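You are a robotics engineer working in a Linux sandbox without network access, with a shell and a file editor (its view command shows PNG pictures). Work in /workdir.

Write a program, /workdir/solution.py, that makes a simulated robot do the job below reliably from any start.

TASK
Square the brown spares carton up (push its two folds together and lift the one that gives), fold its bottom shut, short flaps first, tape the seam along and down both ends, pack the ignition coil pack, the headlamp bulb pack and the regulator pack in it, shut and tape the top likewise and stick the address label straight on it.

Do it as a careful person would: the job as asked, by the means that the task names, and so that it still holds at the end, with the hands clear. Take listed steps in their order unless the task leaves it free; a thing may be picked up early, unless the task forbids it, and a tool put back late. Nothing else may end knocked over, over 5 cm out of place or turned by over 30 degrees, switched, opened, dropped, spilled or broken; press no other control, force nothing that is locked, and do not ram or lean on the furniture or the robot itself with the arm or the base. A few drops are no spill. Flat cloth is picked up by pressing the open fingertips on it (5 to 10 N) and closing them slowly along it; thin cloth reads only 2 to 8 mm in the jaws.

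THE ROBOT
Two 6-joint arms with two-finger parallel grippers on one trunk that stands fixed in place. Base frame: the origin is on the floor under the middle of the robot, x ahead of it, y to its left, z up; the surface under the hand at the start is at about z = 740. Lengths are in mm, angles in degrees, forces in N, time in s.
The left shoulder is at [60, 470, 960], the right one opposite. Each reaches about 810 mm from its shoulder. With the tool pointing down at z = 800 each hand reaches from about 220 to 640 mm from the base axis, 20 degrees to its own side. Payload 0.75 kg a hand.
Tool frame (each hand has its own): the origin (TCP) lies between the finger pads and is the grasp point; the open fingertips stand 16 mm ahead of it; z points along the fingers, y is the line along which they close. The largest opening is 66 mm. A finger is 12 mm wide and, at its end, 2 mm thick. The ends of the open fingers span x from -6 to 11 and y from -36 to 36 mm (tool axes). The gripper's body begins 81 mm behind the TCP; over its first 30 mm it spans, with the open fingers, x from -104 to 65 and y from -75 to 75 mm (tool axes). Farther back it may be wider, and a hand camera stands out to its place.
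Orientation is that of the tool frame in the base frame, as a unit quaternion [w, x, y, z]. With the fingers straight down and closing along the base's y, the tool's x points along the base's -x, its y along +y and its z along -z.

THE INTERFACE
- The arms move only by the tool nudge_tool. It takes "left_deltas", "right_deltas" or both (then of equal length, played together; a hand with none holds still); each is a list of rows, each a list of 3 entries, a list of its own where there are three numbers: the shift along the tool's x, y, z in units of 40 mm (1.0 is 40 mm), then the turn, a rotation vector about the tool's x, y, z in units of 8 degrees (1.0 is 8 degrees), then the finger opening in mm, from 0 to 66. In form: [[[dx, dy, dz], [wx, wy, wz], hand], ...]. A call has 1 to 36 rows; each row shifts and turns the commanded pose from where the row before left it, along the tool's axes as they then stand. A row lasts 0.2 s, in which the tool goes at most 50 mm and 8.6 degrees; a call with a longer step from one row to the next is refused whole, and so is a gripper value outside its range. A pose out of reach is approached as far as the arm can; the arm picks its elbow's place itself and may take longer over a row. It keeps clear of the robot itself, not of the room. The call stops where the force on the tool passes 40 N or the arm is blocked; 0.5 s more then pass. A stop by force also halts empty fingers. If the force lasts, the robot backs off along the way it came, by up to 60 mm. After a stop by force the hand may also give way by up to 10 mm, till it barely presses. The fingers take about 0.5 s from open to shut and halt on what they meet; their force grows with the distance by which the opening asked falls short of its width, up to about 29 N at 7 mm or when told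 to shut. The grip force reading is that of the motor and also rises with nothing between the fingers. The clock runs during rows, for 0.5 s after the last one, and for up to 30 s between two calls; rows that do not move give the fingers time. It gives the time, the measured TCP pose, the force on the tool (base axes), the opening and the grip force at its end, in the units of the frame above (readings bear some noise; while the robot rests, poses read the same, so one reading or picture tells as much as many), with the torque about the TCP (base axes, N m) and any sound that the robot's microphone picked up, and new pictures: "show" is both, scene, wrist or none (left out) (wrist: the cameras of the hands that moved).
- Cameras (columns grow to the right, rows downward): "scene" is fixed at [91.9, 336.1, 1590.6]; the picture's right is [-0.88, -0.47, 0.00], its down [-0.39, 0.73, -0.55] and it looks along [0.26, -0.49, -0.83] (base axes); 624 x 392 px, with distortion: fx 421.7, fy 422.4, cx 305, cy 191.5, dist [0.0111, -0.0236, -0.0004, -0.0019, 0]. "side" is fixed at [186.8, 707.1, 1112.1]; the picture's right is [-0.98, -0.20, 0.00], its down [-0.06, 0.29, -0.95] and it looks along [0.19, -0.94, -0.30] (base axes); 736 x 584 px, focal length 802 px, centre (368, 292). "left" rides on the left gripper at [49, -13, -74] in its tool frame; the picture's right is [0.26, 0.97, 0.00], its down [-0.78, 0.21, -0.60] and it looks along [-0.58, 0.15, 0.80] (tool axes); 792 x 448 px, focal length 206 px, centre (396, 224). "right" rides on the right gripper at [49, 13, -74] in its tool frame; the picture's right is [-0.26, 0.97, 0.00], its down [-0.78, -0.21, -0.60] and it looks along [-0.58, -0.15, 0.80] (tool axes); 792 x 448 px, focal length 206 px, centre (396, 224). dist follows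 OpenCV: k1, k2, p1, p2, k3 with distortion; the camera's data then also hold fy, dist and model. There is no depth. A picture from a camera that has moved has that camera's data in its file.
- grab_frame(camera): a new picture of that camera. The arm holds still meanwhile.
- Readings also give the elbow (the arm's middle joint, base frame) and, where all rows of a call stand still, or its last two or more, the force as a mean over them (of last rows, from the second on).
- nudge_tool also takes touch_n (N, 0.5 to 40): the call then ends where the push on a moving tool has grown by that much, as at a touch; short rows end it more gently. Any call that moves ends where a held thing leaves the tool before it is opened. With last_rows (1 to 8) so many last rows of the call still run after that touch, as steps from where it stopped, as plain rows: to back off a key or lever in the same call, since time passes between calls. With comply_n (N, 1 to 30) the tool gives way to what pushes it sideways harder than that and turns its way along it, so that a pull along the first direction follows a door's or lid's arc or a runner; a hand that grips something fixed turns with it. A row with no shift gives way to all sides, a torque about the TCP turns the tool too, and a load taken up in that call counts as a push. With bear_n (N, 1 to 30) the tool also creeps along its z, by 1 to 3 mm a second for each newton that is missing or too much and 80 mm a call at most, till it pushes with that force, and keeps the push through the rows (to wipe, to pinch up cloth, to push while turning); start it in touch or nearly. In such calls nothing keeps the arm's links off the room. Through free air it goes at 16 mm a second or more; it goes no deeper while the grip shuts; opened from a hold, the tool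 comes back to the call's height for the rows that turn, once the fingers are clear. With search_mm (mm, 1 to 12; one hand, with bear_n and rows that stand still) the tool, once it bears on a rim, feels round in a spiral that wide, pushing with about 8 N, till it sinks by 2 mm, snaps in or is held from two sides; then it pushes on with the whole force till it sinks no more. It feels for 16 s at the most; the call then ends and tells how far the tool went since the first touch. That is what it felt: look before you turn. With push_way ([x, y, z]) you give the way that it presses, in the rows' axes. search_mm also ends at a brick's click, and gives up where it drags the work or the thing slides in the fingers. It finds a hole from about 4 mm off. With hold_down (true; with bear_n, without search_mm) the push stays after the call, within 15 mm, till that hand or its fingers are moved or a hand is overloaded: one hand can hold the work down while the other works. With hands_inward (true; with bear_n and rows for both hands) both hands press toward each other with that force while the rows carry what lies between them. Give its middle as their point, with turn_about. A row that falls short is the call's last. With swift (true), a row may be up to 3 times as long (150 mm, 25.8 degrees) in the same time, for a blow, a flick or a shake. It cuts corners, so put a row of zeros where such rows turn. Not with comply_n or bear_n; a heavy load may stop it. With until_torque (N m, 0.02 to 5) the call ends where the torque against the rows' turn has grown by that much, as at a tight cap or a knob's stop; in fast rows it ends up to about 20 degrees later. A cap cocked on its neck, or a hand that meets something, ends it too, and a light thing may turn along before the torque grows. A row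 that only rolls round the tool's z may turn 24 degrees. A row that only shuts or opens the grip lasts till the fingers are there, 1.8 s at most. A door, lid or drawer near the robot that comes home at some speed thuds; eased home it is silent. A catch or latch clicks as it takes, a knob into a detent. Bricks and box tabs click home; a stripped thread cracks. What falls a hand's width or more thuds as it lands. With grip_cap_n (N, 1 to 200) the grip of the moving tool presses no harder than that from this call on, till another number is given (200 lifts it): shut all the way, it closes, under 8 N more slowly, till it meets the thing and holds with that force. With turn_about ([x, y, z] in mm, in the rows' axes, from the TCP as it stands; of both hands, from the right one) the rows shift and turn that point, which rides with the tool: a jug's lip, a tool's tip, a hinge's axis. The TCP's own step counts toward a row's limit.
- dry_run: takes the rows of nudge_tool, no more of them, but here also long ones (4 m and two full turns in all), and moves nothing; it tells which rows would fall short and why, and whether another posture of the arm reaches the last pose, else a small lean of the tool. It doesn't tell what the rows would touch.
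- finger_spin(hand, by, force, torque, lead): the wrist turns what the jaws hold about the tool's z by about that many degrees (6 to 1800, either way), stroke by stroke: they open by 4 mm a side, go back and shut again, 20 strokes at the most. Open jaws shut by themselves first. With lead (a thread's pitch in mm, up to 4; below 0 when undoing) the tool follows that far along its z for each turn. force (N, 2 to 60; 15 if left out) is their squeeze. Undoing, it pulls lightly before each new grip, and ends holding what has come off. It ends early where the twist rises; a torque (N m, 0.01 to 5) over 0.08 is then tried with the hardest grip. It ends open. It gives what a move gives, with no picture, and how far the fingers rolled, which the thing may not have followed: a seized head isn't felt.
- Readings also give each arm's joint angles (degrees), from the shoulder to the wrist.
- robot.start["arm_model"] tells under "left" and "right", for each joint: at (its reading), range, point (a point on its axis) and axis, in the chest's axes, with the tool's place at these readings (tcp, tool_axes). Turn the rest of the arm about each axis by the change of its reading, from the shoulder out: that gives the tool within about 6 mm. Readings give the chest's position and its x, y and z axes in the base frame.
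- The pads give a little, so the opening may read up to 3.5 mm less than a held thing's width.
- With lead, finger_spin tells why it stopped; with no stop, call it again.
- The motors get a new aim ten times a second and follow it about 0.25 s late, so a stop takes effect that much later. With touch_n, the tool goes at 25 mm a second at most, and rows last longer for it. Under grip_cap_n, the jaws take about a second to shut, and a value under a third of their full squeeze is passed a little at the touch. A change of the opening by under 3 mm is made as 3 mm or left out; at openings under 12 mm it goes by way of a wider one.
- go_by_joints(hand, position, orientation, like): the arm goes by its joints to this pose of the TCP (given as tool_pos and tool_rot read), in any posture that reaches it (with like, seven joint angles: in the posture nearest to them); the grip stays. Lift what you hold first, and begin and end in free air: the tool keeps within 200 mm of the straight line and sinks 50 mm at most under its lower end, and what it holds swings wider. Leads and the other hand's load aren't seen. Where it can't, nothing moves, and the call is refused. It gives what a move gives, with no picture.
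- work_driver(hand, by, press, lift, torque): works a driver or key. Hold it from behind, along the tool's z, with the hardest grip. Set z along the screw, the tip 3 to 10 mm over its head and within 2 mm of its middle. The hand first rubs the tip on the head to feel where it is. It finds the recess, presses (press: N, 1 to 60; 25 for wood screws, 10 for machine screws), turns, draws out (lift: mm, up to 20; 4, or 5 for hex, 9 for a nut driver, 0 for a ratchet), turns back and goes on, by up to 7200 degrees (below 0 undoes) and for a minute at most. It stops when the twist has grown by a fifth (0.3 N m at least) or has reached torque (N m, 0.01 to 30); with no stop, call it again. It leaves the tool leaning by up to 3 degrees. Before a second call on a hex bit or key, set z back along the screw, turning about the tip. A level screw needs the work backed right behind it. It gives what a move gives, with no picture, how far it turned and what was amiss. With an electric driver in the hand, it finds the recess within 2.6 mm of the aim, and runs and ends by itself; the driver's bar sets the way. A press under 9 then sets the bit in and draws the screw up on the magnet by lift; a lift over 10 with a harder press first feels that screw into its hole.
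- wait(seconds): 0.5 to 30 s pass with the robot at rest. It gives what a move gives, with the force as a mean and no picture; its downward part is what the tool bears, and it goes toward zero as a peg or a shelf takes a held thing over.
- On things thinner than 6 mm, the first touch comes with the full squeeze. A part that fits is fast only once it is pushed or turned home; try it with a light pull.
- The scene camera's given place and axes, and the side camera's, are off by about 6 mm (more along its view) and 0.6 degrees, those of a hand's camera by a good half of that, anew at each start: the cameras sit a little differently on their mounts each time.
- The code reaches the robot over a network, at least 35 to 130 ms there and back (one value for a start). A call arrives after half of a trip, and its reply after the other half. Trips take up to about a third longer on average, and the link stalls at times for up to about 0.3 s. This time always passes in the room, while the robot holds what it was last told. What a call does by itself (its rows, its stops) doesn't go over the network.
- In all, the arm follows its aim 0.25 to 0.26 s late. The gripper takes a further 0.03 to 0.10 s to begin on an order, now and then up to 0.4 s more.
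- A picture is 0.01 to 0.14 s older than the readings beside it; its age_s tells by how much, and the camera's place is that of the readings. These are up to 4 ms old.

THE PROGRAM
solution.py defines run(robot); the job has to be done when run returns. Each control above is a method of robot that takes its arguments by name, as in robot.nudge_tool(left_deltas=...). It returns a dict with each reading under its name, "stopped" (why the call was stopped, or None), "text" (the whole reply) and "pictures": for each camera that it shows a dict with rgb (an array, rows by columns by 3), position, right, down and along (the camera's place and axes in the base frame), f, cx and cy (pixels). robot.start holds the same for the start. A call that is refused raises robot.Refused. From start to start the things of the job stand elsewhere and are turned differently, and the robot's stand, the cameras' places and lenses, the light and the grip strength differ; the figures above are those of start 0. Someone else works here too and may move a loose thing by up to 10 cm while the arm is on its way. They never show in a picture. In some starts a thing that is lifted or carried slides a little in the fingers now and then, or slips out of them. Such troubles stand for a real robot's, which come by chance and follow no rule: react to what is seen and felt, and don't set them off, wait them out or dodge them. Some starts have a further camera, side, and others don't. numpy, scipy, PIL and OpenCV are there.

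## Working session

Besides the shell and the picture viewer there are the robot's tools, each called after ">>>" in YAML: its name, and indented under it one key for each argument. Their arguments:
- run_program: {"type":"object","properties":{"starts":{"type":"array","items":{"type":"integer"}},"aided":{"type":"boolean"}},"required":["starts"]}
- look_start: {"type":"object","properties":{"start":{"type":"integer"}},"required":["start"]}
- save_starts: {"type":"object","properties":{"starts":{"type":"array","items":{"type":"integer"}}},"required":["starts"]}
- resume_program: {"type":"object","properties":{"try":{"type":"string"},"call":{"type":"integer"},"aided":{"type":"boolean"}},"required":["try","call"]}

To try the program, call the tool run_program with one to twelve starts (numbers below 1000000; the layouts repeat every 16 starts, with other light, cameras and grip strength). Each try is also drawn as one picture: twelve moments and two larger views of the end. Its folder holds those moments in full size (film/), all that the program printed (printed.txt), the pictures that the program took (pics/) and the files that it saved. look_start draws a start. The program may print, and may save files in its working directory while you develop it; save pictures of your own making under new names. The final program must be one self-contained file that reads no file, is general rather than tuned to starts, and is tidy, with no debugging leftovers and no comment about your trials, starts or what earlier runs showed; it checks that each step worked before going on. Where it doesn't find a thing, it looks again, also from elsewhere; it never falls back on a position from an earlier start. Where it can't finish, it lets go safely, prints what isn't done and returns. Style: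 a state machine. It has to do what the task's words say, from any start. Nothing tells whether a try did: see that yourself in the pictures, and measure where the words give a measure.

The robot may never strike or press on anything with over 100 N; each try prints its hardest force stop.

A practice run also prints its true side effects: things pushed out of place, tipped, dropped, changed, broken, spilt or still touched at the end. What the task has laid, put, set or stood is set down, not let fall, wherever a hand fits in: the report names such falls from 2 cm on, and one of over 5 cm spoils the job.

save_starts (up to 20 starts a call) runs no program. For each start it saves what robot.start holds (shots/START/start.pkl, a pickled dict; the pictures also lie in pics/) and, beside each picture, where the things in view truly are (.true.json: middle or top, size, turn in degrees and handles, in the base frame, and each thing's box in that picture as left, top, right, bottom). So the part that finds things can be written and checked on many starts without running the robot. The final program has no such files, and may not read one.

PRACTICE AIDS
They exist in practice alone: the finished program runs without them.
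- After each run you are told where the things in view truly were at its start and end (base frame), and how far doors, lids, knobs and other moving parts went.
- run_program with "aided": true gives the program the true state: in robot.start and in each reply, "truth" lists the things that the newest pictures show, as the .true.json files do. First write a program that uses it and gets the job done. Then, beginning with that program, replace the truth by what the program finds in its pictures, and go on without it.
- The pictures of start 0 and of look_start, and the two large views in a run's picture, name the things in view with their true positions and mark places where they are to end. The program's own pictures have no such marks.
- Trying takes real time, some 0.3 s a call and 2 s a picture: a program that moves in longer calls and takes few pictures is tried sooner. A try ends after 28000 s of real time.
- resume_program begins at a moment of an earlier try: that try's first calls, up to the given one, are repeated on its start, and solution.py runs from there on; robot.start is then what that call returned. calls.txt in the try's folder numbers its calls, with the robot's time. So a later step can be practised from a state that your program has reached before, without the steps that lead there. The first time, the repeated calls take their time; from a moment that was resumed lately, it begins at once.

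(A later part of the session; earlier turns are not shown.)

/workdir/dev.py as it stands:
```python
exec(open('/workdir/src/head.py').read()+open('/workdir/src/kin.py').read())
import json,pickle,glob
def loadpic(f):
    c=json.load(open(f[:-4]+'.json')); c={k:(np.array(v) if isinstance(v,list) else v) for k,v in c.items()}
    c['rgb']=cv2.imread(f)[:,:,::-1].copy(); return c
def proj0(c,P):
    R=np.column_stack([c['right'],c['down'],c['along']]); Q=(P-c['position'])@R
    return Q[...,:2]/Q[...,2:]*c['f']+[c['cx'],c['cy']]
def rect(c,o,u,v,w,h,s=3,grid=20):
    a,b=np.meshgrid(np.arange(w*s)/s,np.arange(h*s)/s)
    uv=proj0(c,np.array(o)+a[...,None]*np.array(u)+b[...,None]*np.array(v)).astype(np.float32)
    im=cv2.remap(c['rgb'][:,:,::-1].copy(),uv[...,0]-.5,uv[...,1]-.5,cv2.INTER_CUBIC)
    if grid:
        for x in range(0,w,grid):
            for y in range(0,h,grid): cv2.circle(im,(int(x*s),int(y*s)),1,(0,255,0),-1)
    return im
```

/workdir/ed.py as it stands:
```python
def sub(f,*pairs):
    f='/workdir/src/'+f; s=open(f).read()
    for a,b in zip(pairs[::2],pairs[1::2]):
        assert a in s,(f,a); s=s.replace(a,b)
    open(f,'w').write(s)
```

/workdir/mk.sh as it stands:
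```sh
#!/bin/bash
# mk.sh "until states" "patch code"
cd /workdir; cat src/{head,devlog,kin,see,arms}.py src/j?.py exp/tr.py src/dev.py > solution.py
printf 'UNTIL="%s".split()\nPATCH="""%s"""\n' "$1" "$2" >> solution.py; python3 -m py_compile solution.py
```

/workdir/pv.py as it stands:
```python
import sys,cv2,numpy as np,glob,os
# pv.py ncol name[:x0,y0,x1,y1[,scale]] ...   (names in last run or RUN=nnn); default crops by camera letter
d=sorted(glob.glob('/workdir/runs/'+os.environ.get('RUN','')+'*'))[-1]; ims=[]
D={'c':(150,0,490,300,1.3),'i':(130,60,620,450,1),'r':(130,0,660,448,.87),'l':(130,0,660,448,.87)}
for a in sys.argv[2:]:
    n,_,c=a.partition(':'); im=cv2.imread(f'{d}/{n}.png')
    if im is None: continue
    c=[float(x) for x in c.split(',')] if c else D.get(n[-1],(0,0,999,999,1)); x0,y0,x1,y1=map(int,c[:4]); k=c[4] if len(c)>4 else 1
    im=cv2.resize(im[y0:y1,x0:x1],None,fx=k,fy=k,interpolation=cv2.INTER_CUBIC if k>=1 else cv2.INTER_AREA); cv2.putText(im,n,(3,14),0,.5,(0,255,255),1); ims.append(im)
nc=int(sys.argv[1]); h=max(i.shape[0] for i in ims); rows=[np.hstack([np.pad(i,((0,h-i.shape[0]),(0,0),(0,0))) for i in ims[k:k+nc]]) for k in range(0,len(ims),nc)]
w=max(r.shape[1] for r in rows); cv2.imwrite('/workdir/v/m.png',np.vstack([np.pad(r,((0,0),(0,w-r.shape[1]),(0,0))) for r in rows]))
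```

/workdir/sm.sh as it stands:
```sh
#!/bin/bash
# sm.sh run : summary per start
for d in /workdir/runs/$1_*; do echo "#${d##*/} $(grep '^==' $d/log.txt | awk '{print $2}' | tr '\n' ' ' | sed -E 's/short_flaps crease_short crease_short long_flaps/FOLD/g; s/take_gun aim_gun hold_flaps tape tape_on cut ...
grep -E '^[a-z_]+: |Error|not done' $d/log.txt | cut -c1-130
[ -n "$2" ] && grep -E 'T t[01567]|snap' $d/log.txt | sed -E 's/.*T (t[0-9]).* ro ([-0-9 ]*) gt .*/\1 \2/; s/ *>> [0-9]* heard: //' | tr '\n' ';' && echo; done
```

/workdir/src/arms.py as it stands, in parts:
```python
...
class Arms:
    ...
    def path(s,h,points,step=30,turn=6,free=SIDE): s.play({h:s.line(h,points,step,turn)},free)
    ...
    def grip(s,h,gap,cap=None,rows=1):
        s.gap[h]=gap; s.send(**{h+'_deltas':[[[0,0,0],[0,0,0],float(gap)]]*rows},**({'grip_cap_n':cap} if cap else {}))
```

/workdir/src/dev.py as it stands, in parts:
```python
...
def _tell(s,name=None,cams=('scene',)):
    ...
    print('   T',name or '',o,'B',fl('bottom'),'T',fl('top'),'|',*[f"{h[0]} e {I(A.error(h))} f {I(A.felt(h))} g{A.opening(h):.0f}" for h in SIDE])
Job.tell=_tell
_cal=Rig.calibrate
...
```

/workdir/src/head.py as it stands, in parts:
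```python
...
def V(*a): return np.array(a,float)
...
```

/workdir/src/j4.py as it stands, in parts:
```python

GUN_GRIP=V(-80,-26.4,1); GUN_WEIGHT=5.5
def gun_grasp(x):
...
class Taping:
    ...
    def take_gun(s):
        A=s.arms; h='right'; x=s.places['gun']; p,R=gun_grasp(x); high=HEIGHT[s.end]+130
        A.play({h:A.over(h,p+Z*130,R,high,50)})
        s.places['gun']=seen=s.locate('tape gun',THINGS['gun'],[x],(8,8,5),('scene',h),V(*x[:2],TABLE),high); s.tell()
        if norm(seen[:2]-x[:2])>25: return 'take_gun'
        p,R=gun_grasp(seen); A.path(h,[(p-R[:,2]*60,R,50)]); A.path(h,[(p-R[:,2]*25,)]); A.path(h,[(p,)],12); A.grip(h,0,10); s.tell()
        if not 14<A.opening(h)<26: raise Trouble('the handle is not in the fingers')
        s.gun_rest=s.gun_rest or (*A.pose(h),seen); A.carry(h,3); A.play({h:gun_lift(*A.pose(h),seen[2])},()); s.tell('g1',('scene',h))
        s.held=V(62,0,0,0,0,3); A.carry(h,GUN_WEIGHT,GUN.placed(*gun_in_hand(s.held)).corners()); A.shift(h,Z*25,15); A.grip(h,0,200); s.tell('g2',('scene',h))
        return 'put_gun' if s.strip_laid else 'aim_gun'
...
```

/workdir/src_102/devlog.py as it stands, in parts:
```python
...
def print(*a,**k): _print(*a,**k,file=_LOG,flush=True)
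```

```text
    s.step()
    ~~~~~~^^
  File "solution.py", line 1238, in hooked
    step(s)
    ~~~~^^^
  File "solution.py", line 1138, in step
    try: s.state=getattr(s,s.state)()
                 ~~~~~~~~~~~~~~~~~~^^
  File "solution.py", line 801, in take_gun
    s.gun_rest=s.gun_rest or (*A.pose(h),seen); A.carry(h,3); A.play({h:gun_lift(*A.pose(h),seen[2])},()); s.tell('g1',('scene',h))
                                                                                                           ~~~~~~^^^^^^^^^^^^^^^^^^
  File "solution.py", line 1207, in _tell
    g=T['red tape gun']; rim=Rim(s.places['box'],s.end); p,R=A.pose('right'); d=unit(V(*g['centre'])-g['handles'][0]); G0=R@gun_in_hand(getattr(s,'held',V(20,0,0,0,0,0)))[1]
                                                                                                                            ~~~~~~~~~~~^^^^^^^^^^^^^^^^^^^^^^^^^^^^^^^^^^^
  File "solution.py", line 786, in gun_in_hand
    G=tilted(X,x[0],0).T@rv((x[1],0,x[2])); return Z*16-G@(GUN_GRIP+x[3:6]),G
               ~^^^
TypeError: 'NoneType' object is not subscriptable

During handling of the above exception, another exception occurred:

Traceback (most recent call last):
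  File "solution.py", line 1241, in run
    except Exception: print(*[l[:150] for l in traceback.format_exc().split('\n') if l.strip() and not set(l)<=set(' ~^')][-6:],sep='\n'); job.tell('end',('scene','side'))
                                                                                                                                           ~~~~~~~~^^^^^^^^^^^^^^^^^^^^^^^^
  File "solution.py", line 1207, in _tell
    g=T['red tape gun']; rim=Rim(s.places['box'],s.end); p,R=A.pose('right'); d=unit(V(*g['centre'])-g['handles'][0]); G0=R@gun_in_hand(getattr(s,'held',V(20,0,0,0,0,0)))[1]
                                                                                                                            ~~~~~~~~~~~^^^^^^^^^^^^^^^^^^^^^^^^^^^^^^^^^^^
  File "solution.py", line 786, in gun_in_hand
    G=tilted(X,x[0],0).T@rv((x[1],0,x[2])); return Z*16-G@(GUN_GRIP+x[3:6]),G
               ~^^^
TypeError: 'NoneType' object is not subscriptable

start 21: the program crashed; ended at 240 s after 164 calls; force stops 0; side effects: pk gun is still touched; picture: runs/103_start21/film.png
truly, at the start (base frame, mm): brown spares carton middle [457.0, -121.0, 742.0], turned -85.0 degrees; ignition coil pack middle [398.0, 261.0, 770.0], turned -96.0 degrees; brown spares carton inside top [413.0, -125.0, 818.0], turned -85.0 degrees; headlamp bulb pack middle [342.0, 158.0, 771.0], turned -96.0 degrees; regulator pack middle [431.0, 149.0, 767.0], turned -96.0 degrees; address label middle [582.0, 211.0, 815.0], turned -98.0 degrees; small goods board middle [391.0, 193.0, 744.0], turned -96.0 degrees; brown spares carton left bottom flap middle [369.0, -94.0, 748.0], turned to 0.0 degrees (shut 90.0, open 0.0); brown spares carton front bottom flap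 middle [369.0, -129.0, 742.0], turned to 0.0 degrees (shut 90.0, open 0.0); brown spares carton left wall middle [454.0, -86.0, 748.0], turned to 2.0 degrees (shut 90.0, open 0.0); brown spares carton back bottom flap middle [382.0, -278.0, 751.0], turned to 0.0 degrees (shut 90.0, open 0.0); brown spares carton back wall middle [471.0, -270.0, 751.0], turned to 178.0 degrees (shut 90.0, open 0.0); brown spares carton left top flap middle [539.0, -78.0, 748.0], turned to 0.0 degrees (shut 90.0, open 0.0); brown spares carton front top flap middle [546.0, -113.0, 742.0], turned to 0.0 degrees (shut 90.0, open 0.0); label feeder middle [608.0, 208.0, 777.0], turned -98.0 degrees; brown spares carton back top flap middle [559.0, -262.0, 751.0], turned to 0.0 degrees (shut 90.0, open 0.0)
truly, at the end (base frame, mm): brown spares carton middle [309.0, -240.0, 866.0], turned -41.0 degrees; ignition coil pack middle [398.0, 261.0, 770.0], turned -96.0 degrees; brown spares carton inside top [359.0, -182.0, 911.0], turned -41.0 degrees; headlamp bulb pack middle [342.0, 158.0, 771.0], turned -96.0 degrees; regulator pack middle [431.0, 149.0, 767.0], turned -96.0 degrees; address label middle [582.0, 211.0, 815.0], turned -98.0 degrees; red tape gun middle [516.0, -448.0, 893.0], turned 19.0 degrees; brown spares carton back bottom flap middle [396.0, -149.0, 943.0], turned to 47.3 degrees (shut 90.0, open 0.0); brown spares carton back wall middle [414.0, -128.0, 866.0], turned to 92.6 degrees (shut 90.0, open 0.0); brown spares carton left bottom flap middle [304.0, -137.0, 909.0], turned to 97.1 degrees (shut 90.0, open 0.0); brown spares carton front bottom flap middle [326.0, -220.0, 944.0], turned to 44.9 degrees (shut 90.0, open 0.0); brown spares carton right bottom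 flap middle [419.0, -231.0, 908.0], turned to 97.2 degrees (shut 90.0, open 0.0); brown spares carton right wall middle [446.0, -257.0, 866.0], turned to 87.4 degrees (shut 90.0, open 0.0); brown spares carton left wall middle [276.0, -111.0, 866.0], turned to 87.4 degrees (shut 90.0, open 0.0); brown spares carton right top flap middle [446.0, -257.0, 782.0], turned to 0.0 degrees (shut 90.0, open 0.0); brown spares carton back top flap middle [413.0, -128.0, 778.0], turned to 1.0 degrees (shut 90.0, open 0.0)
truly, parts that move: brown spares carton left bottom flap turns from 90 (shut) to 0 (open) degrees: 0 at the start, 0 to 172 on the way, 97.1 at the end; brown spares carton front bottom flap turns from 90 (shut) to 0 (open) degrees: 0 at the start, -4.2 to 89.5 on the way, 44.9 at the end; brown spares carton left wall turns from 90 (shut) to 0 (open) degrees: 2 at the start, 2 to 135 on the way, 87.4 at the end; brown spares carton back bottom flap turns from 90 (shut) to 0 (open) degrees: 0 at the start, -8.3 to 90.5 on the way, 47.3 at the end; brown spares carton back wall turns from 90 (shut) to 0 (open) degrees: 178 at the start, 45 to 178 on the way, 92.6 at the end; brown spares carton left top flap turns from 90 (shut) to 0 (open) degrees: 0 at the start, 0 to 0 on the way, 0 at the end; brown spares carton front top flap turns from 90 (shut) to 0 (open) degrees: 0 at the start, -0.1 to 1.6 on the way, 1 at the end; brown spares carton back top flap turns from 90 (shut) to 0 (open) degrees: 0 at the start, 0 to 2 on the way, 1 at the end
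olution.py", line 1240, in run
    try: job.work()
         ~~~~~~~~^^
  File "solution.py", line 1147, in work
    s.step()
    ~~~~~~^^
  File "solution.py", line 1238, in hooked
    step(s)
    ~~~~^^^
  File "solution.py", line 1138, in step
    try: s.state=getattr(s,s.state)()
                 ~~~~~~~~~~~~~~~~~~^^
  File "solution.py", line 801, in take_gun
    s.gun_rest=s.gun_rest or (*A.pose(h),seen); A.carry(h,3); A.play({h:gun_lift(*A.pose(h),seen[2])},()); s.tell('g1',('scene',h))
                                                                                                           ~~~~~~^^^^^^^^^^^^^^^^^^
  File "solution.py", line 1207, in _tell
    g=T['red tape gun']; rim=Rim(s.places['box'],s.end); p,R=A.pose('right'); d=unit(V(*g['centre'])-g['handles'][0]); G0=R@gun_in_hand(getattr(s,'held',V(20,0,0,0,0,0)))[1]
                                                                                                                            ~~~~~~~~~~~^^^^^^^^^^^^^^^^^^^^^^^^^^^^^^^^^^^
  File "solution.py", line 786, in gun_in_hand
    G=tilted(X,x[0],0).T@rv((x[1],0,x[2])); return Z*16-G@(GUN_GRIP+x[3:6]),G
               ~^^^
TypeError: 'NoneType' object is not subscriptable

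During handling of the above exception, another exception occurred:

Traceback (most recent call last):
  File "solution.py", line 1241, in run
    except Exception: print(*[l[:150] for l in traceback.format_exc().split('\n') if l.strip() and not set(l)<=set(' ~^')][-6:],sep='\n'); job.tell('end',('scene','side'))
                                                                                                                                           ~~~~~~~~^^^^^^^^^^^^^^^^^^^^^^^^
  File "solution.py", line 1207, in _tell
    g=T['red tape gun']; rim=Rim(s.places['box'],s.end); p,R=A.pose('right'); d=unit(V(*g['centre'])-g['handles'][0]); G0=R@gun_in_hand(getattr(s,'held',V(20,0,0,0,0,0)))[1]
                                                                                                                            ~~~~~~~~~~~^^^^^^^^^^^^^^^^^^^^^^^^^^^^^^^^^^^
  File "solution.py", line 786, in gun_in_hand
    G=tilted(X,x[0],0).T@rv((x[1],0,x[2])); return Z*16-G@(GUN_GRIP+x[3:6]),G
               ~^^^
TypeError: 'NoneType' object is not subscriptable

start 22: the program crashed; ended at 213 s after 156 calls; force stops 0; side effects: pk gun is still touched; picture: runs/103_start22/film.png
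truly, at the start (base frame, mm): brown spares carton middle [407.0, -105.0, 742.0], turned -111.0 degrees; ignition coil pack middle [332.0, 248.0, 770.0], turned -90.0 degrees; brown spares carton inside top [365.0, -89.0, 818.0], turned -111.0 degrees; headlamp bulb pack middle [287.0, 140.0, 771.0], turned -90.0 degrees; regulator pack middle [377.0, 140.0, 767.0], turned -90.0 degrees; address label middle [493.0, 209.0, 815.0], turned -74.0 degrees; label feeder middle [518.0, 216.0, 777.0], turned -74.0 degrees; small goods board middle [332.0, 180.0, 744.0], turned -90.0 degrees; brown spares carton front bottom flap middle [324.0, -73.0, 742.0], turned to 0.0 degrees (shut 90.0, open 0.0); brown spares carton left bottom flap middle [340.0, -42.0, 748.0], turned to 0.0 degrees (shut 90.0, open 0.0); brown spares carton left wall middle [420.0, -72.0, 748.0], turned to 2.0 degrees (shut 90.0, open 0.0); brown spares carton back bottom flap middle [271.0, -214.0, 751.0], turned to 0.0 degrees (shut 90.0, open 0.0); brown spares carton back wall middle [354.0, -245.0, 751.0], turned to 178.0 degrees (shut 90.0, open 0.0); brown spares carton right bottom flap middle [262.0, -248.0, 744.0], turned to -0.0 degrees (shut 90.0, open 0.0); brown spares carton left top flap middle [499.0, -102.0, 748.0], turned to 0.0 degrees (shut 90.0, open 0.0); brown spares carton front top flap middle [490.0, -136.0, 742.0], turned to 0.0 degrees (shut 90.0, open 0.0)
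truly, at the end (base frame, mm): brown spares carton middle [295.0, -221.0, 866.0], turned -43.0 degrees; ignition coil pack middle [332.0, 248.0, 770.0], turned -90.0 degrees; brown spares carton inside top [347.0, -165.0, 911.0], turned -43.0 degrees; headlamp bulb pack middle [287.0, 140.0, 771.0], turned -90.0 degrees; regulator pack middle [377.0, 140.0, 767.0], turned -90.0 degrees; address label middle [493.0, 209.0, 815.0], turned -74.0 degrees; red tape gun middle [512.0, -498.0, 894.0], turned 31.0 degrees; brown spares carton back bottom flap middle [385.0, -134.0, 943.0], turned to 47.4 degrees (shut 90.0, open 0.0); brown spares carton back wall middle [404.0, -113.0, 866.0], turned to 92.6 degrees (shut 90.0, open 0.0); brown spares carton left bottom flap middle [294.0, -118.0, 909.0], turned to 95.7 degrees (shut 90.0, open 0.0); brown spares carton front bottom flap middle [313.0, -201.0, 944.0], turned to 44.9 degrees (shut 90.0, open 0.0); brown spares carton right bottom flap middle [405.0, -216.0, 910.0], turned to 94.2 degrees (shut 90.0, open 0.0); brown spares carton left wall middle [268.0, -91.0, 866.0], turned to 87.4 degrees (shut 90.0, open 0.0); brown spares carton right wall middle [432.0, -243.0, 866.0], turned to 87.4 degrees (shut 90.0, open 0.0); brown spares carton back top flap middle [404.0, -114.0, 778.0], turned to 1.2 degrees (shut 90.0, open 0.0); brown spares carton left top flap middle [268.0, -91.0, 782.0], turned to 0.0 degrees (shut 90.0, open 0.0)
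truly, parts that move: brown spares carton front bottom flap turns from 90 (shut) to 0 (open) degrees: 0 at the start, -0.7 to 89.5 on the way, 44.9 at the end; brown spares carton left bottom flap turns from 90 (shut) to 0 (open) degrees: 0 at the start, 0 to 172 on the way, 95.7 at the end; brown spares carton left wall turns from 90 (shut) to 0 (open) degrees: 2 at the start, 2 to 135 on the way, 87.4 at the end; brown spares carton back bottom flap turns from 90 (shut) to 0 (open) degrees: 0 at the start, -8.7 to 90.4 on the way, 47.4 at the end; brown spares carton back wall turns from 90 (shut) to 0 (open) degrees: 178 at the start, 45 to 178 on the way, 92.6 at the end; brown spares carton right bottom flap turns from 90 (shut) to 0 (open) degrees: -0 at the start, -0 to 172 on the way, 94.2 at the end; brown spares carton left top flap turns from 90 (shut) to 0 (open) degrees: 0 at the start, 0 to 0 on the way, 0 at the end; brown spares carton front top flap turns from 90 (shut) to 0 (open) degrees: 0 at the start, 0 to 1 on the way, 0.2 at the end
olution.py", line 1240, in run
    try: job.work()
         ~~~~~~~~^^
  File "solution.py", line 1147, in work
    s.step()
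    ~~~~~~^^
  File "solution.py", line 1238, in hooked
    step(s)
    ~~~~^^^
  File "solution.py", line 1138, in step
    try: s.state=getattr(s,s.state)()
                 ~~~~~~~~~~~~~~~~~~^^
  File "solution.py", line 801, in take_gun
    s.gun_rest=s.gun_rest or (*A.pose(h),seen); A.carry(h,3); A.play({h:gun_lift(*A.pose(h),seen[2])},()); s.tell('g1',('scene',h))
                                                                                                           ~~~~~~^^^^^^^^^^^^^^^^^^
  File "solution.py", line 1207, in _tell
    g=T['red tape gun']; rim=Rim(s.places['box'],s.end); p,R=A.pose('right'); d=unit(V(*g['centre'])-g['handles'][0]); G0=R@gun_in_hand(getattr(s,'held',V(20,0,0,0,0,0)))[1]
                                                                                                                            ~~~~~~~~~~~^^^^^^^^^^^^^^^^^^^^^^^^^^^^^^^^^^^
  File "solution.py", line 786, in gun_in_hand
    G=tilted(X,x[0],0).T@rv((x[1],0,x[2])); return Z*16-G@(GUN_GRIP+x[3:6]),G
               ~^^^
TypeError: 'NoneType' object is not subscriptable

During handling of the above exception, another exception occurred:

Traceback (most recent call last):
  File "solution.py", line 1241, in run
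    except Exception: print(*[l[:150] for l in traceback.format_exc().split('\n') if l.strip() and not set(l)<=set(' ~^')][-6:],sep='\n'); job.tell('end',('scene','side'))
                                                                                                                                           ~~~~~~~~^^^^^^^^^^^^^^^^^^^^^^^^
  File "solution.py", line 1207, in _tell
    g=T['red tape gun']; rim=Rim(s.places['box'],s.end); p,R=A.pose('right'); d=unit(V(*g['centre'])-g['handles'][0]); G0=R@gun_in_hand(getattr(s,'held',V(20,0,0,0,0,0)))[1]
                                                                                                                            ~~~~~~~~~~~^^^^^^^^^^^^^^^^^^^^^^^^^^^^^^^^^^^
  File "solution.py", line 786, in gun_in_hand
    G=tilted(X,x[0],0).T@rv((x[1],0,x[2])); return Z*16-G@(GUN_GRIP+x[3:6]),G
               ~^^^
TypeError: 'NoneType' object is not subscriptable

start 23: the program crashed; ended at 257 s after 182 calls; force stops 0; side effects: pk gun is still touched; picture: runs/103_start23/film.png
truly, at the start (base frame, mm): brown spares carton middle [447.0, -124.0, 742.0], turned -87.0 degrees; ignition coil pack middle [340.0, 198.0, 770.0], turned -8.0 degrees; brown spares carton inside top [403.0, -126.0, 818.0], turned -87.0 degrees; headlamp bulb pack middle [441.0, 138.0, 771.0], turned -8.0 degrees; regulator pack middle [453.0, 228.0, 767.0], turned -8.0 degrees; address label middle [590.0, 186.0, 815.0], turned -63.0 degrees; brown spares carton left bottom flap middle [361.0, -93.0, 748.0], turned to 0.0 degrees (shut 90.0, open 0.0); brown spares carton front bottom flap middle [358.0, -128.0, 742.0], turned to 0.0 degrees (shut 90.0, open 0.0); brown spares carton left wall middle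 [445.0, -89.0, 748.0], turned to 2.0 degrees (shut 90.0, open 0.0); brown spares carton back bottom flap middle [365.0, -278.0, 751.0], turned to 0.0 degrees (shut 90.0, open 0.0); brown spares carton left top flap middle [530.0, -85.0, 748.0], turned to 0.0 degrees (shut 90.0, open 0.0); brown spares carton front top flap middle [536.0, -119.0, 742.0], turned to 0.0 degrees (shut 90.0, open 0.0); brown spares carton back wall middle [454.0, -273.0, 751.0], turned to 178.0 degrees (shut 90.0, open 0.0); small goods board middle [408.0, 188.0, 744.0], turned -8.0 degrees; brown spares carton back top flap middle [543.0, -269.0, 751.0], turned to 0.0 degrees (shut 90.0, open 0.0); label feeder middle [613.0, 197.0, 777.0], turned -63.0 degrees
truly, at the end (base frame, mm): brown spares carton middle [299.0, -226.0, 866.0], turned -44.0 degrees; ignition coil pack middle [340.0, 198.0, 770.0], turned -8.0 degrees; brown spares carton inside top [352.0, -170.0, 911.0], turned -44.0 degrees; headlamp bulb pack middle [441.0, 138.0, 771.0], turned -8.0 degrees; regulator pack middle [453.0, 228.0, 767.0], turned -8.0 degrees; address label middle [590.0, 186.0, 815.0], turned -63.0 degrees; red tape gun middle [529.0, -494.0, 892.0], turned 45.0 degrees; brown spares carton right wall middle [435.0, -250.0, 866.0], turned to 87.5 degrees (shut 90.0, open 0.0); brown spares carton right bottom flap middle [408.0, -222.0, 910.0], turned to 95.2 degrees (shut 90.0, open 0.0); brown spares carton right top flap middle [435.0, -250.0, 782.0], turned to -0.0 degrees (shut 90.0, open 0.0); brown spares carton front bottom flap middle [317.0, -207.0, 945.0], turned to 43.8 degrees (shut 90.0, open 0.0); brown spares carton front top flap middle [299.0, -225.0, 778.0], turned to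 0.6 degrees (shut 90.0, open 0.0); brown spares carton back bottom flap middle [390.0, -139.0, 943.0], turned to 47.3 degrees (shut 90.0, open 0.0); brown spares carton back wall middle [409.0, -119.0, 866.0], turned to 92.5 degrees (shut 90.0, open 0.0); small goods board middle [408.0, 188.0, 744.0], turned -8.0 degrees
truly, parts that move: brown spares carton left bottom flap turns from 90 (shut) to 0 (open) degrees: 0 at the start, 0 to 172 on the way, 94.5 at the end; brown spares carton front bottom flap turns from 90 (shut) to 0 (open) degrees: 0 at the start, 0 to 87.3 on the way, 43.8 at the end; brown spares carton left wall turns from 90 (shut) to 0 (open) degrees: 2 at the start, 2 to 135 on the way, 87.5 at the end; brown spares carton back bottom flap turns from 90 (shut) to 0 (open) degrees: 0 at the start, -7.7 to 90.4 on the way, 47.3 at the end; brown spares carton left top flap turns from 90 (shut) to 0 (open) degrees: 0 at the start, 0 to 0 on the way, -0 at the end; brown spares carton front top flap turns from 90 (shut) to 0 (open) degrees: 0 at the start, -0.5 to 1.1 on the way, 0.6 at the end; brown spares carton back wall turns from 90 (shut) to 0 (open) degrees: 178 at the start, 45 to 178 on the way, 92.5 at the end; brown spares carton back top flap turns from 90 (shut) to 0 (open) degrees: 0 at the start, 0 to 2.3 on the way, 1.5 at the end
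olution.py", line 1240, in run
    try: job.work()
         ~~~~~~~~^^
  File "solution.py", line 1147, in work
    s.step()
    ~~~~~~^^
  File "solution.py", line 1238, in hooked
    step(s)
    ~~~~^^^
  File "solution.py", line 1138, in step
    try: s.state=getattr(s,s.state)()
                 ~~~~~~~~~~~~~~~~~~^^
  File "solution.py", line 801, in take_gun
    s.gun_rest=s.gun_rest or (*A.pose(h),seen); A.carry(h,3); A.play({h:gun_lift(*A.pose(h),seen[2])},()); s.tell('g1',('scene',h))
                                                                                                           ~~~~~~^^^^^^^^^^^^^^^^^^
  File "solution.py", line 1207, in _tell
    g=T['red tape gun']; rim=Rim(s.places['box'],s.end); p,R=A.pose('right'); d=unit(V(*g['centre'])-g['handles'][0]); G0=R@gun_in_hand(getattr(s,'held',V(20,0,0,0,0,0)))[1]
                                                                                                                            ~~~~~~~~~~~^^^^^^^^^^^^^^^^^^^^^^^^^^^^^^^^^^^
  File "solution.py", line 786, in gun_in_hand
    G=tilted(X,x[0],0).T@rv((x[1],0,x[2])); return Z*16-G@(GUN_GRIP+x[3:6]),G
               ~^^^
TypeError: 'NoneType' object is not subscriptable

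During handling of the above exception, another exception occurred:

Traceback (most recent call last):
  File "solution.py", line 1241, in run
    except Exception: print(*[l[:150] for l in traceback.format_exc().split('\n') if l.strip() and not set(l)<=set(' ~^')][-6:],sep='\n'); job.tell('end',('scene','side'))
                                                                                                                                           ~~~~~~~~^^^^^^^^^^^^^^^^^^^^^^^^
  File "solution.py", line 1207, in _tell
    g=T['red tape gun']; rim=Rim(s.places['box'],s.end); p,R=A.pose('right'); d=unit(V(*g['centre'])-g['handles'][0]); G0=R@gun_in_hand(getattr(s,'held',V(20,0,0,0,0,0)))[1]
                                                                                                                            ~~~~~~~~~~~^^^^^^^^^^^^^^^^^^^^^^^^^^^^^^^^^^^
  File "solution.py", line 786, in gun_in_hand
    G=tilted(X,x[0],0).T@rv((x[1],0,x[2])); return Z*16-G@(GUN_GRIP+x[3:6]),G
               ~^^^
TypeError: 'NoneType' object is not subscriptable

start 24: the program crashed; ended at 268 s after 193 calls; force stops 0; side effects: pk gun is still touched; picture: runs/103_start24/film.png
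truly, at the start (base frame, mm): brown spares carton middle [386.0, -200.0, 742.0], turned -93.0 degrees; ignition coil pack middle [346.0, 239.0, 770.0], turned -97.0 degrees; brown spares carton inside top [341.0, -197.0, 818.0], turned -93.0 degrees; headlamp bulb pack middle [288.0, 138.0, 771.0], turned -97.0 degrees; regulator pack middle [378.0, 127.0, 767.0], turned -97.0 degrees; address label middle [508.0, 98.0, 815.0], turned -115.0 degrees; small goods board middle [338.0, 172.0, 744.0], turned -97.0 degrees; brown spares carton back wall middle [377.0, -350.0, 751.0], turned to 178.0 degrees (shut 90.0, open 0.0); brown spares carton left wall middle [388.0, -165.0, 748.0], turned to 2.0 degrees (shut 90.0, open 0.0); brown spares carton front top flap middle [474.0, -206.0, 742.0], turned to 0.0 degrees (shut 90.0, open 0.0); brown spares carton left top flap middle [473.0, -170.0, 748.0], turned to 0.0 degrees (shut 90.0, open 0.0); brown spares carton back top flap middle [465.0, -355.0, 751.0], turned to 0.0 degrees (shut 90.0, open 0.0); brown spares carton front bottom flap middle [297.0, -195.0, 742.0], turned to 0.0 degrees (shut 90.0, open 0.0); brown spares carton left bottom flap middle [303.0, -160.0, 748.0], turned to 0.0 degrees (shut 90.0, open 0.0); brown spares carton back bottom flap middle [288.0, -344.0, 751.0], turned to 0.0 degrees (shut 90.0, open 0.0); label feeder middle [531.0, 87.0, 777.0], turned -115.0 degrees
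truly, at the end (base frame, mm): brown spares carton middle [301.0, -232.0, 866.0], turned -45.0 degrees; ignition coil pack middle [346.0, 239.0, 770.0], turned -97.0 degrees; brown spares carton inside top [355.0, -178.0, 911.0], turned -45.0 degrees; headlamp bulb pack middle [288.0, 138.0, 771.0], turned -97.0 degrees; regulator pack middle [378.0, 127.0, 767.0], turned -97.0 degrees; address label middle [508.0, 98.0, 815.0], turned -115.0 degrees; red tape gun middle [485.0, -542.0, 898.0], turned 20.0 degrees; brown spares carton right wall middle [437.0, -258.0, 866.0], turned to 87.7 degrees (shut 90.0, open 0.0); brown spares carton right bottom flap middle [411.0, -230.0, 910.0], turned to 94.9 degrees (shut 90.0, open 0.0); brown spares carton right top flap middle [437.0, -258.0, 782.0], turned to -0.0 degrees (shut 90.0, open 0.0); brown spares carton front bottom flap middle [320.0, -213.0, 944.0], turned to 44.7 degrees (shut 90.0, open 0.0); brown spares carton front top flap middle [301.0, -232.0, 778.0], turned to 0.2 degrees (shut 90.0, open 0.0); carton leaflet middle [748.0, -267.0, 873.0], turned -81.0 degrees; brown spares carton back bottom flap middle [394.0, -147.0, 943.0], turned to 47.3 degrees (shut 90.0, open 0.0); small goods board middle [338.0, 172.0, 744.0], turned -97.0 degrees; brown spares carton back wall middle [413.0, -127.0, 866.0], turned to 92.3 degrees (shut 90.0, open 0.0)
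truly, parts that move: brown spares carton back wall turns from 90 (shut) to 0 (open) degrees: 178 at the start, 45 to 178 on the way, 92.3 at the end; brown spares carton left wall turns from 90 (shut) to 0 (open) degrees: 2 at the start, 2 to 135 on the way, 87.7 at the end; brown spares carton front top flap turns from 90 (shut) to 0 (open) degrees: 0 at the start, -0.8 to 1.7 on the way, 0.2 at the end; brown spares carton left top flap turns from 90 (shut) to 0 (open) degrees: 0 at the start, 0 to 0 on the way, 0 at the end; brown spares carton back top flap turns from 90 (shut) to 0 (open) degrees: 0 at the start, 0 to 2.4 on the way, 1 at the end; brown spares carton front bottom flap turns from 90 (shut) to 0 (open) degrees: 0 at the start, -0.7 to 90 on the way, 44.7 at the end; brown spares carton left bottom flap turns from 90 (shut) to 0 (open) degrees: 0 at the start, 0 to 172 on the way, 95.2 at the end; brown spares carton back bottom flap turns from 90 (shut) to 0 (open) degrees: 0 at the start, -9.4 to 90.5 on the way, 47.3 at the end
olution.py", line 1240, in run
    try: job.work()
         ~~~~~~~~^^
  File "solution.py", line 1147, in work
    s.step()
    ~~~~~~^^
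  File "solution.py", line 1238, in hooked
    step(s)
    ~~~~^^^
  File "solution.py", line 1138, in step
    try: s.state=getattr(s,s.state)()
                 ~~~~~~~~~~~~~~~~~~^^
  File "solution.py", line 801, in take_gun
    s.gun_rest=s.gun_rest or (*A.pose(h),seen); A.carry(h,3); A.play({h:gun_lift(*A.pose(h),seen[2])},()); s.tell('g1',('scene',h))
                                                                                                           ~~~~~~^^^^^^^^^^^^^^^^^^
  File "solution.py", line 1207, in _tell
    g=T['red tape gun']; rim=Rim(s.places['box'],s.end); p,R=A.pose('right'); d=unit(V(*g['centre'])-g['handles'][0]); G0=R@gun_in_hand(getattr(s,'held',V(20,0,0,0,0,0)))[1]
                                                                                                                            ~~~~~~~~~~~^^^^^^^^^^^^^^^^^^^^^^^^^^^^^^^^^^^
  File "solution.py", line 786, in gun_in_hand
    G=tilted(X,x[0],0).T@rv((x[1],0,x[2])); return Z*16-G@(GUN_GRIP+x[3:6]),G
               ~^^^
TypeError: 'NoneType' object is not subscriptable

During handling of the above exception, another exception occurred:

Traceback (most recent call last):
  File "solution.py", line 1241, in run
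    except Exception: print(*[l[:150] for l in traceback.format_exc().split('\n') if l.strip() and not set(l)<=set(' ~^')][-6:],sep='\n'); job.tell('end',('scene','side'))
                                                                                                                                           ~~~~~~~~^^^^^^^^^^^^^^^^^^^^^^^^
  File "solution.py", line 1207, in _tell
    g=T['red tape gun']; rim=Rim(s.places['box'],s.end); p,R=A.pose('right'); d=unit(V(*g['centre'])-g['handles'][0]); G0=R@gun_in_hand(getattr(s,'held',V(20,0,0,0,0,0)))[1]
                                                                                                                            ~~~~~~~~~~~^^^^^^^^^^^^^^^^^^^^^^^^^^^^^^^^^^^
  File "solution.py", line 786, in gun_in_hand
    G=tilted(X,x[0],0).T@rv((x[1],0,x[2])); return Z*16-G@(GUN_GRIP+x[3:6]),G
               ~^^^
TypeError: 'NoneType' object is not subscriptable
```

```bash
cd /workdir && python3 - <<'E'
from ed import sub
sub('dev.py',"Job.tell=_tell","def _safe(s,*a):\n    try: _tell(s,*a)\n    except Exception as e: print('   tell failed',repr(e)[:80])\nJob.tell=_safe","getattr(s,'held',V(20,0,0,0,0,0))","V(62,0,0,0,0,3) if s.held is None else s.held")
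E
./sm.sh 103 | grep -v Error; for s in 12 13 14 20 21 22 23 24; do grep -E 'T s[4h] ' runs/103_start$s/log.txt | sed -E 's/.* l (-?[0-9]+).* th ([0-9]+) B ([^ ]*) T.*l e ([-0-9]* [-0-9]*) .*r e ([-0-9]* [-0-9]*) .*/\1 \2 \3 (\4, \5)/' | tr '\n' ';'; echo; done; sed -n '/== upend/,/== take_gun/p' runs/103_start14/log.txt | cut -c1-150 | sed -E 's/ hz [^ ]*//; s/ T [-0-9/]* \|/ |/' | head -24
```

```text
#103_start12 ERECT FOLD take_gun 
#103_start13 ERECT FOLD take_gun 
#103_start14 survey draw_near square draw_near square upend place_box FOLD shift_box place_box long_flaps recover long_flaps take_gun 
long_flaps: a long flap is not folded
#103_start20 ERECT FOLD take_gun 
#103_start21 ERECT FOLD take_gun 
#103_start22 ERECT FOLD take_gun 
#103_start23 ERECT FOLD take_gun recover find_gun take_gun 
take_gun: what was held has left the fingers
#103_start24 ERECT FOLD shift_box place_box long_flaps take_gun recover find_gun take_gun 
take_gun: what was held has left the fingers
-46 88 0/0/16/14 (-7 -1, 6 -8);-45 90 0/1/88/84 (-3 -2, 5 -8);
-44 86 0/0/15/14 (-6 -3, 5 -7);-43 87 0/-1/78/86 (-6 -6, 5 -6);
-44 84 -1/-11/16/14 (-6 -1, 4 -9);-43 87 -1/-22/84/79 (1 -1, 7 -9);
-44 83 0/1/14/14 (-8 -3, 4 -8);-42 87 0/-1/81/86 (-6 -8, 6 -8);
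-44 87 0/-3/14/14 (-9 -2, 6 -9);-40 93 -4/-3/75/78 (-19 -6, 13 -14);
-44 86 0/0/17/16 (-8 -2, 5 -8);-44 87 0/0/90/84 (-4 -3, 5 -7);
-47 87 0/0/16/14 (-8 -2, 5 -8);-47 88 0/0/90/84 (-4 -3, 4 -7);
-44 83 0/0/14/13 (-10 -2, 6 -9);-42 87 0/-1/81/89 (-9 -7, 6 -8);
== upend call 54 t=107 real=146
   found 59 [358.2, -221.4, -78.8, 82.9] [1.  1.3] 0.56
   T  c 360 -234 818 l -79/-0 th 82 B 0/-9/0/- | l e -1 1 5 f 2 -6 -4 g66 r e 2 2 -1 f -4 -2 0 g3
   T  c 399 -234 866 l -79/-0 th 85 B -2/-3/0/0 | l e -1 1 6 f 2 -7 -4 g66 r e 0 0 -2 f 1 0 1 g3
== place_box call 66 t=125 real=167
== short_flaps call 70 t=132 real=177
   found 74 [360.3, -185.7, -46.0, 86.1, -2.4, 0.6, 7.8, -3.0] [0.8 0.8] 0.51
   T  c 364 -184 866 l -47/0 th 85 B -2/-10/0/0 | l e -3 0 -1 f 1 -1 -1 g66 r e 2 -2 -4 f 0 0 1 g66
   T s4 c 360 -185 866 l -44/-0 th 84 B -1/-11/16/14 | l e -6 -1 -1 f 4 -5 -1 g66 r e 4 -9 -2 f -3 4 0 g66
   T s6 c 358 -186 866 l -44/-0 th 84 B -1/-12/30/26 | l e -8 -1 -5 f 4 -5 -2 g66 r e 4 -10 -1 f -4 4 -1 g66
   T s9 c 360 -188 866 l -44/-0 th 86 B -2/-15/49/46 | l e -8 -1 -1 f 5 -5 -2 g66 r e 4 -10 0 f -4 4 -4 g66
   T sh c 364 -187 866 l -43/0 th 87 B -1/-22/84/79 | l e 1 -1 4 f 1 -2 -6 g66 r e 7 -9 4 f -4 3 -8 g65
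== crease_short call 90 t=154 real=214
   found 94 [362.2, -180.2, -42.8, 86.5, 1.3, -7.8, 42.2, 44.2] [0.9 0.9] 0.48
   T  c 361 -181 866 l -43/0 th 87 B -1/-14/42/39 | l e 0 3 -2 f 0 0 0 g66 r e -3 -1 1 f 0 0 0 g46
   T  c 361 -180 866 l -44/0 th 88 B -1/-14/42/116 | l e 0 4 -2 f 0 -1 0 g66 r e 3 -1 1 f 0 0 -4 g46
   T  c 361 -181 866 l -44/0 th 88 B -1/-14/42/131 | l e 0 4 -1 f 0 0 0 g66 r e 0 1 1 f 1 0 -4 g46
   T d1 c 357 -187 867 l -39/-0 th 86 B -1/-14/42/172 | l e 0 4 -1 f 0 0 0 g66 r e 2 0 0 f 2 0 -2 g7
   T  c 358 -189 866 l -40/-0 th 87 B -1/-14/42/112 | l e 0 4 -1 f 0 -1 0 g66 r e 1 -3 -2 f 1 1 0 g46
== crease_short call 107 t=176 real=242
   found 112 [358.7, -186.4, -40.2, 86.4, -0.8, -12.0, 41.6, 102.7] [0.9 1. ] 0.42
   T  c 358 -189 866 l -40/-0 th 87 B -1/-14/42/112 | l e 1 2 -1 f 0 -1 0 g66 r e 2 1 -1 f 0 0 0 g46
   T  c 358 -189 866 l -40/-0 th 87 B -1/-14/114/93 | l e 1 3 -1 f 0 -1 0 g66 r e 2 0 1 f 0 2 -5 g46
   T  c 358 -189 866 l -40/-0 th 87 B -1/-14/130/93 | l e 1 3 -1 f 0 -1 0 g66 r e 2 0 0 f 0 1 -4 g46
```

```bash
cd /workdir && for s in 23 24; do sed -n '/== take_gun/,$p' runs/103_start$s/log.txt | cut -c1-150 | sed -E 's/T ([a-z0-9]*) c .* \|/\1 |/; s/l e .* r e/r e/' | head -12 | tr '\n' ';' | cut -c1-900; echo; done; sed -n '/== long_flaps/,/== take_gun/p' runs/103_start14/log.txt | cut -c1-150 | sed -E 's/ hz [^ ]*//; s/ T [-0-9/]* \|/ |/; s/ f [-0-9 ]* g[0-9]*//g' | sed -n '2,3p;9,32p'; RUN=103_start14 python3 pv.py 3 tr1c tr1i tr1l
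```

```text
== take_gun call 145 t=211 real=286;   found 152 [488.7, -443.2, 35.7] [1.2 1.2] 0.71;    | r e 0 2 -4 f 0 -2 2 g50;    | r e 2 4 -1 f -2 -2 2 g22;  STOP 159 stopped in row 13 (right hand): the held thing left the tool; the commanded pose is now the measured one;take_gun: what was held has left the fingers;   tr1 | r e 0 0 0 f 0 0 -2 g0;== recover call 159 t=232 real=304;== find_gun call 166 t=237 real=308;== take_gun call 167 t=241 real=314;   found 171 [499.0, -506.2, 45.3] [1.2 1.2] 0.66;    | r e -1 1 -2 f 0 0 1 g50;

== take_gun call 155 t=218 real=297;   found 163 [465.3, -522.7, 16.8] [1.3 1.3] 0.65;    | r e -1 3 -4 f 0 -2 2 g50;    | r e 3 2 -1 f -2 -1 4 g22;  STOP 170 stopped in row 9 (right hand): the held thing left the tool; the commanded pose is now the measured one;take_gun: what was held has left the fingers;   tr1 | r e 0 0 0 f 0 0 -2 g0;== recover call 170 t=238 real=318;== find_gun call 177 t=243 real=321;== take_gun call 178 t=250 real=328;   found 182 [458.0, -543.2, 18.5] [1.3 1.3] 0.66;    | r e 2 1 -1 f 0 0 0 g51;

   found 130 [358.0, -187.8, -39.4, 86.3, 0.7, -12.9, 92.9, 96.1] [1.  1.2] 0.62
   T  c 356 -188 866 l -39/0 th 87 B -1/-14/94/93 | l e 0 1 1 r e 0 -3 3
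== long_flaps call 144 t=215 real=295
   found 148 [363.8, -180.5, -45.4, 86.6, 0.8, -13.2, 90.7, 94.1] [1.  1.2] 0.6
   T  c 362 -181 866 l -45/-0 th 88 B 0/-14/93/93 | l e 2 -1 1 r e 0 -1 1
   T lo c 363 -175 866 l -45/0 th 87 B 13/20/93/93 | l e -3 0 -2 r e 0 1 -1
   T lo c 367 -174 866 l -45/-0 th 87 B 20/29/93/93 | l e 4 3 0 r e -1 0 -2
   T lo c 373 -168 867 l -45/0 th 87 B 22/52/93/93 | l e 4 5 -8 r e -2 -2 -3
   T lo c 374 -168 866 l -45/0 th 87 B 46/73/93/93 | l e -18 -6 -14 r e 1 0 -1
   T lo c 383 -167 866 l -47/-0 th 88 B 59/72/93/93 | l e -4 0 8 r e 8 -1 16
   found 170 [386.3, -159.5, -51.9, 86.9, 28.3, 25.2, 93.7, 84.0] [1.1 1.5] 0.6
   T  c 385 -159 866 l -52/0 th 87 B 29/35/93/- | l e 1 0 -7 r e 0 -2 1
long_flaps: a long flap is not folded
   T tr1 c 385 -159 866 l -52/0 th 87 B 29/35/93/- | l e 1 0 -7 r e 0 -2 1
== recover call 167 t=232 real=331
== long_flaps call 178 t=238 real=335
   found 182 [385.5, -155.1, -51.6, 90.3, 32.4, 35.9, 92.9, 84.4] [1.  1.5] 0.6
   T  c 385 -160 866 l -52/0 th 87 B 29/35/93/93 | l e -1 0 -1 r e -2 0 -1
   T lo c 382 -162 866 l -51/0 th 87 B 29/36/93/93 | l e -24 -12 -8 r e 4 2 1
   T lo c 383 -162 866 l -52/-0 th 87 B 34/38/93/93 | l e -15 -7 -4 r e 3 2 1
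   T lo c 383 -162 866 l -52/0 th 87 B 43/45/93/93 | l e -9 -4 -3 r e 2 1 1
   T lo c 383 -162 866 l -52/0 th 87 B 60/64/93/93 | l e -6 -2 -3 r e 1 0 0
   T lo c 383 -162 866 l -52/0 th 87 B 90/90/93/93 | l e 0 -1 0 r e -1 -1 -1
   found 204 [383.2, -158.2, -51.9, 89.6, 47.6, 44.9, 98.0, 81.0] [1.  1.2] 0.65
   T  c 383 -161 866 l -52/-0 th 87 B 45/45/93/93 | l e 1 2 -2 r e 1 1 2
== take_gun call 201 t=253 real=363
```

```bash
cd /workdir && python3 - <<'E'
from ed import sub
sub('j4.py',"GUN_GRIP=V(-80,-26.4,1)","GUN_GRIP=V(-80,-26.4,-3)","A.path(h,[(p,)],12); A.grip(h,0,10)","A.path(h,[(p,)],12); A.grip(h,0,12)","s.held=V(62,0,0,0,0,3)","s.held=V(60,0,0,0,0,3)")
E
./mk.sh '' ''
```

```text
(no output)
```

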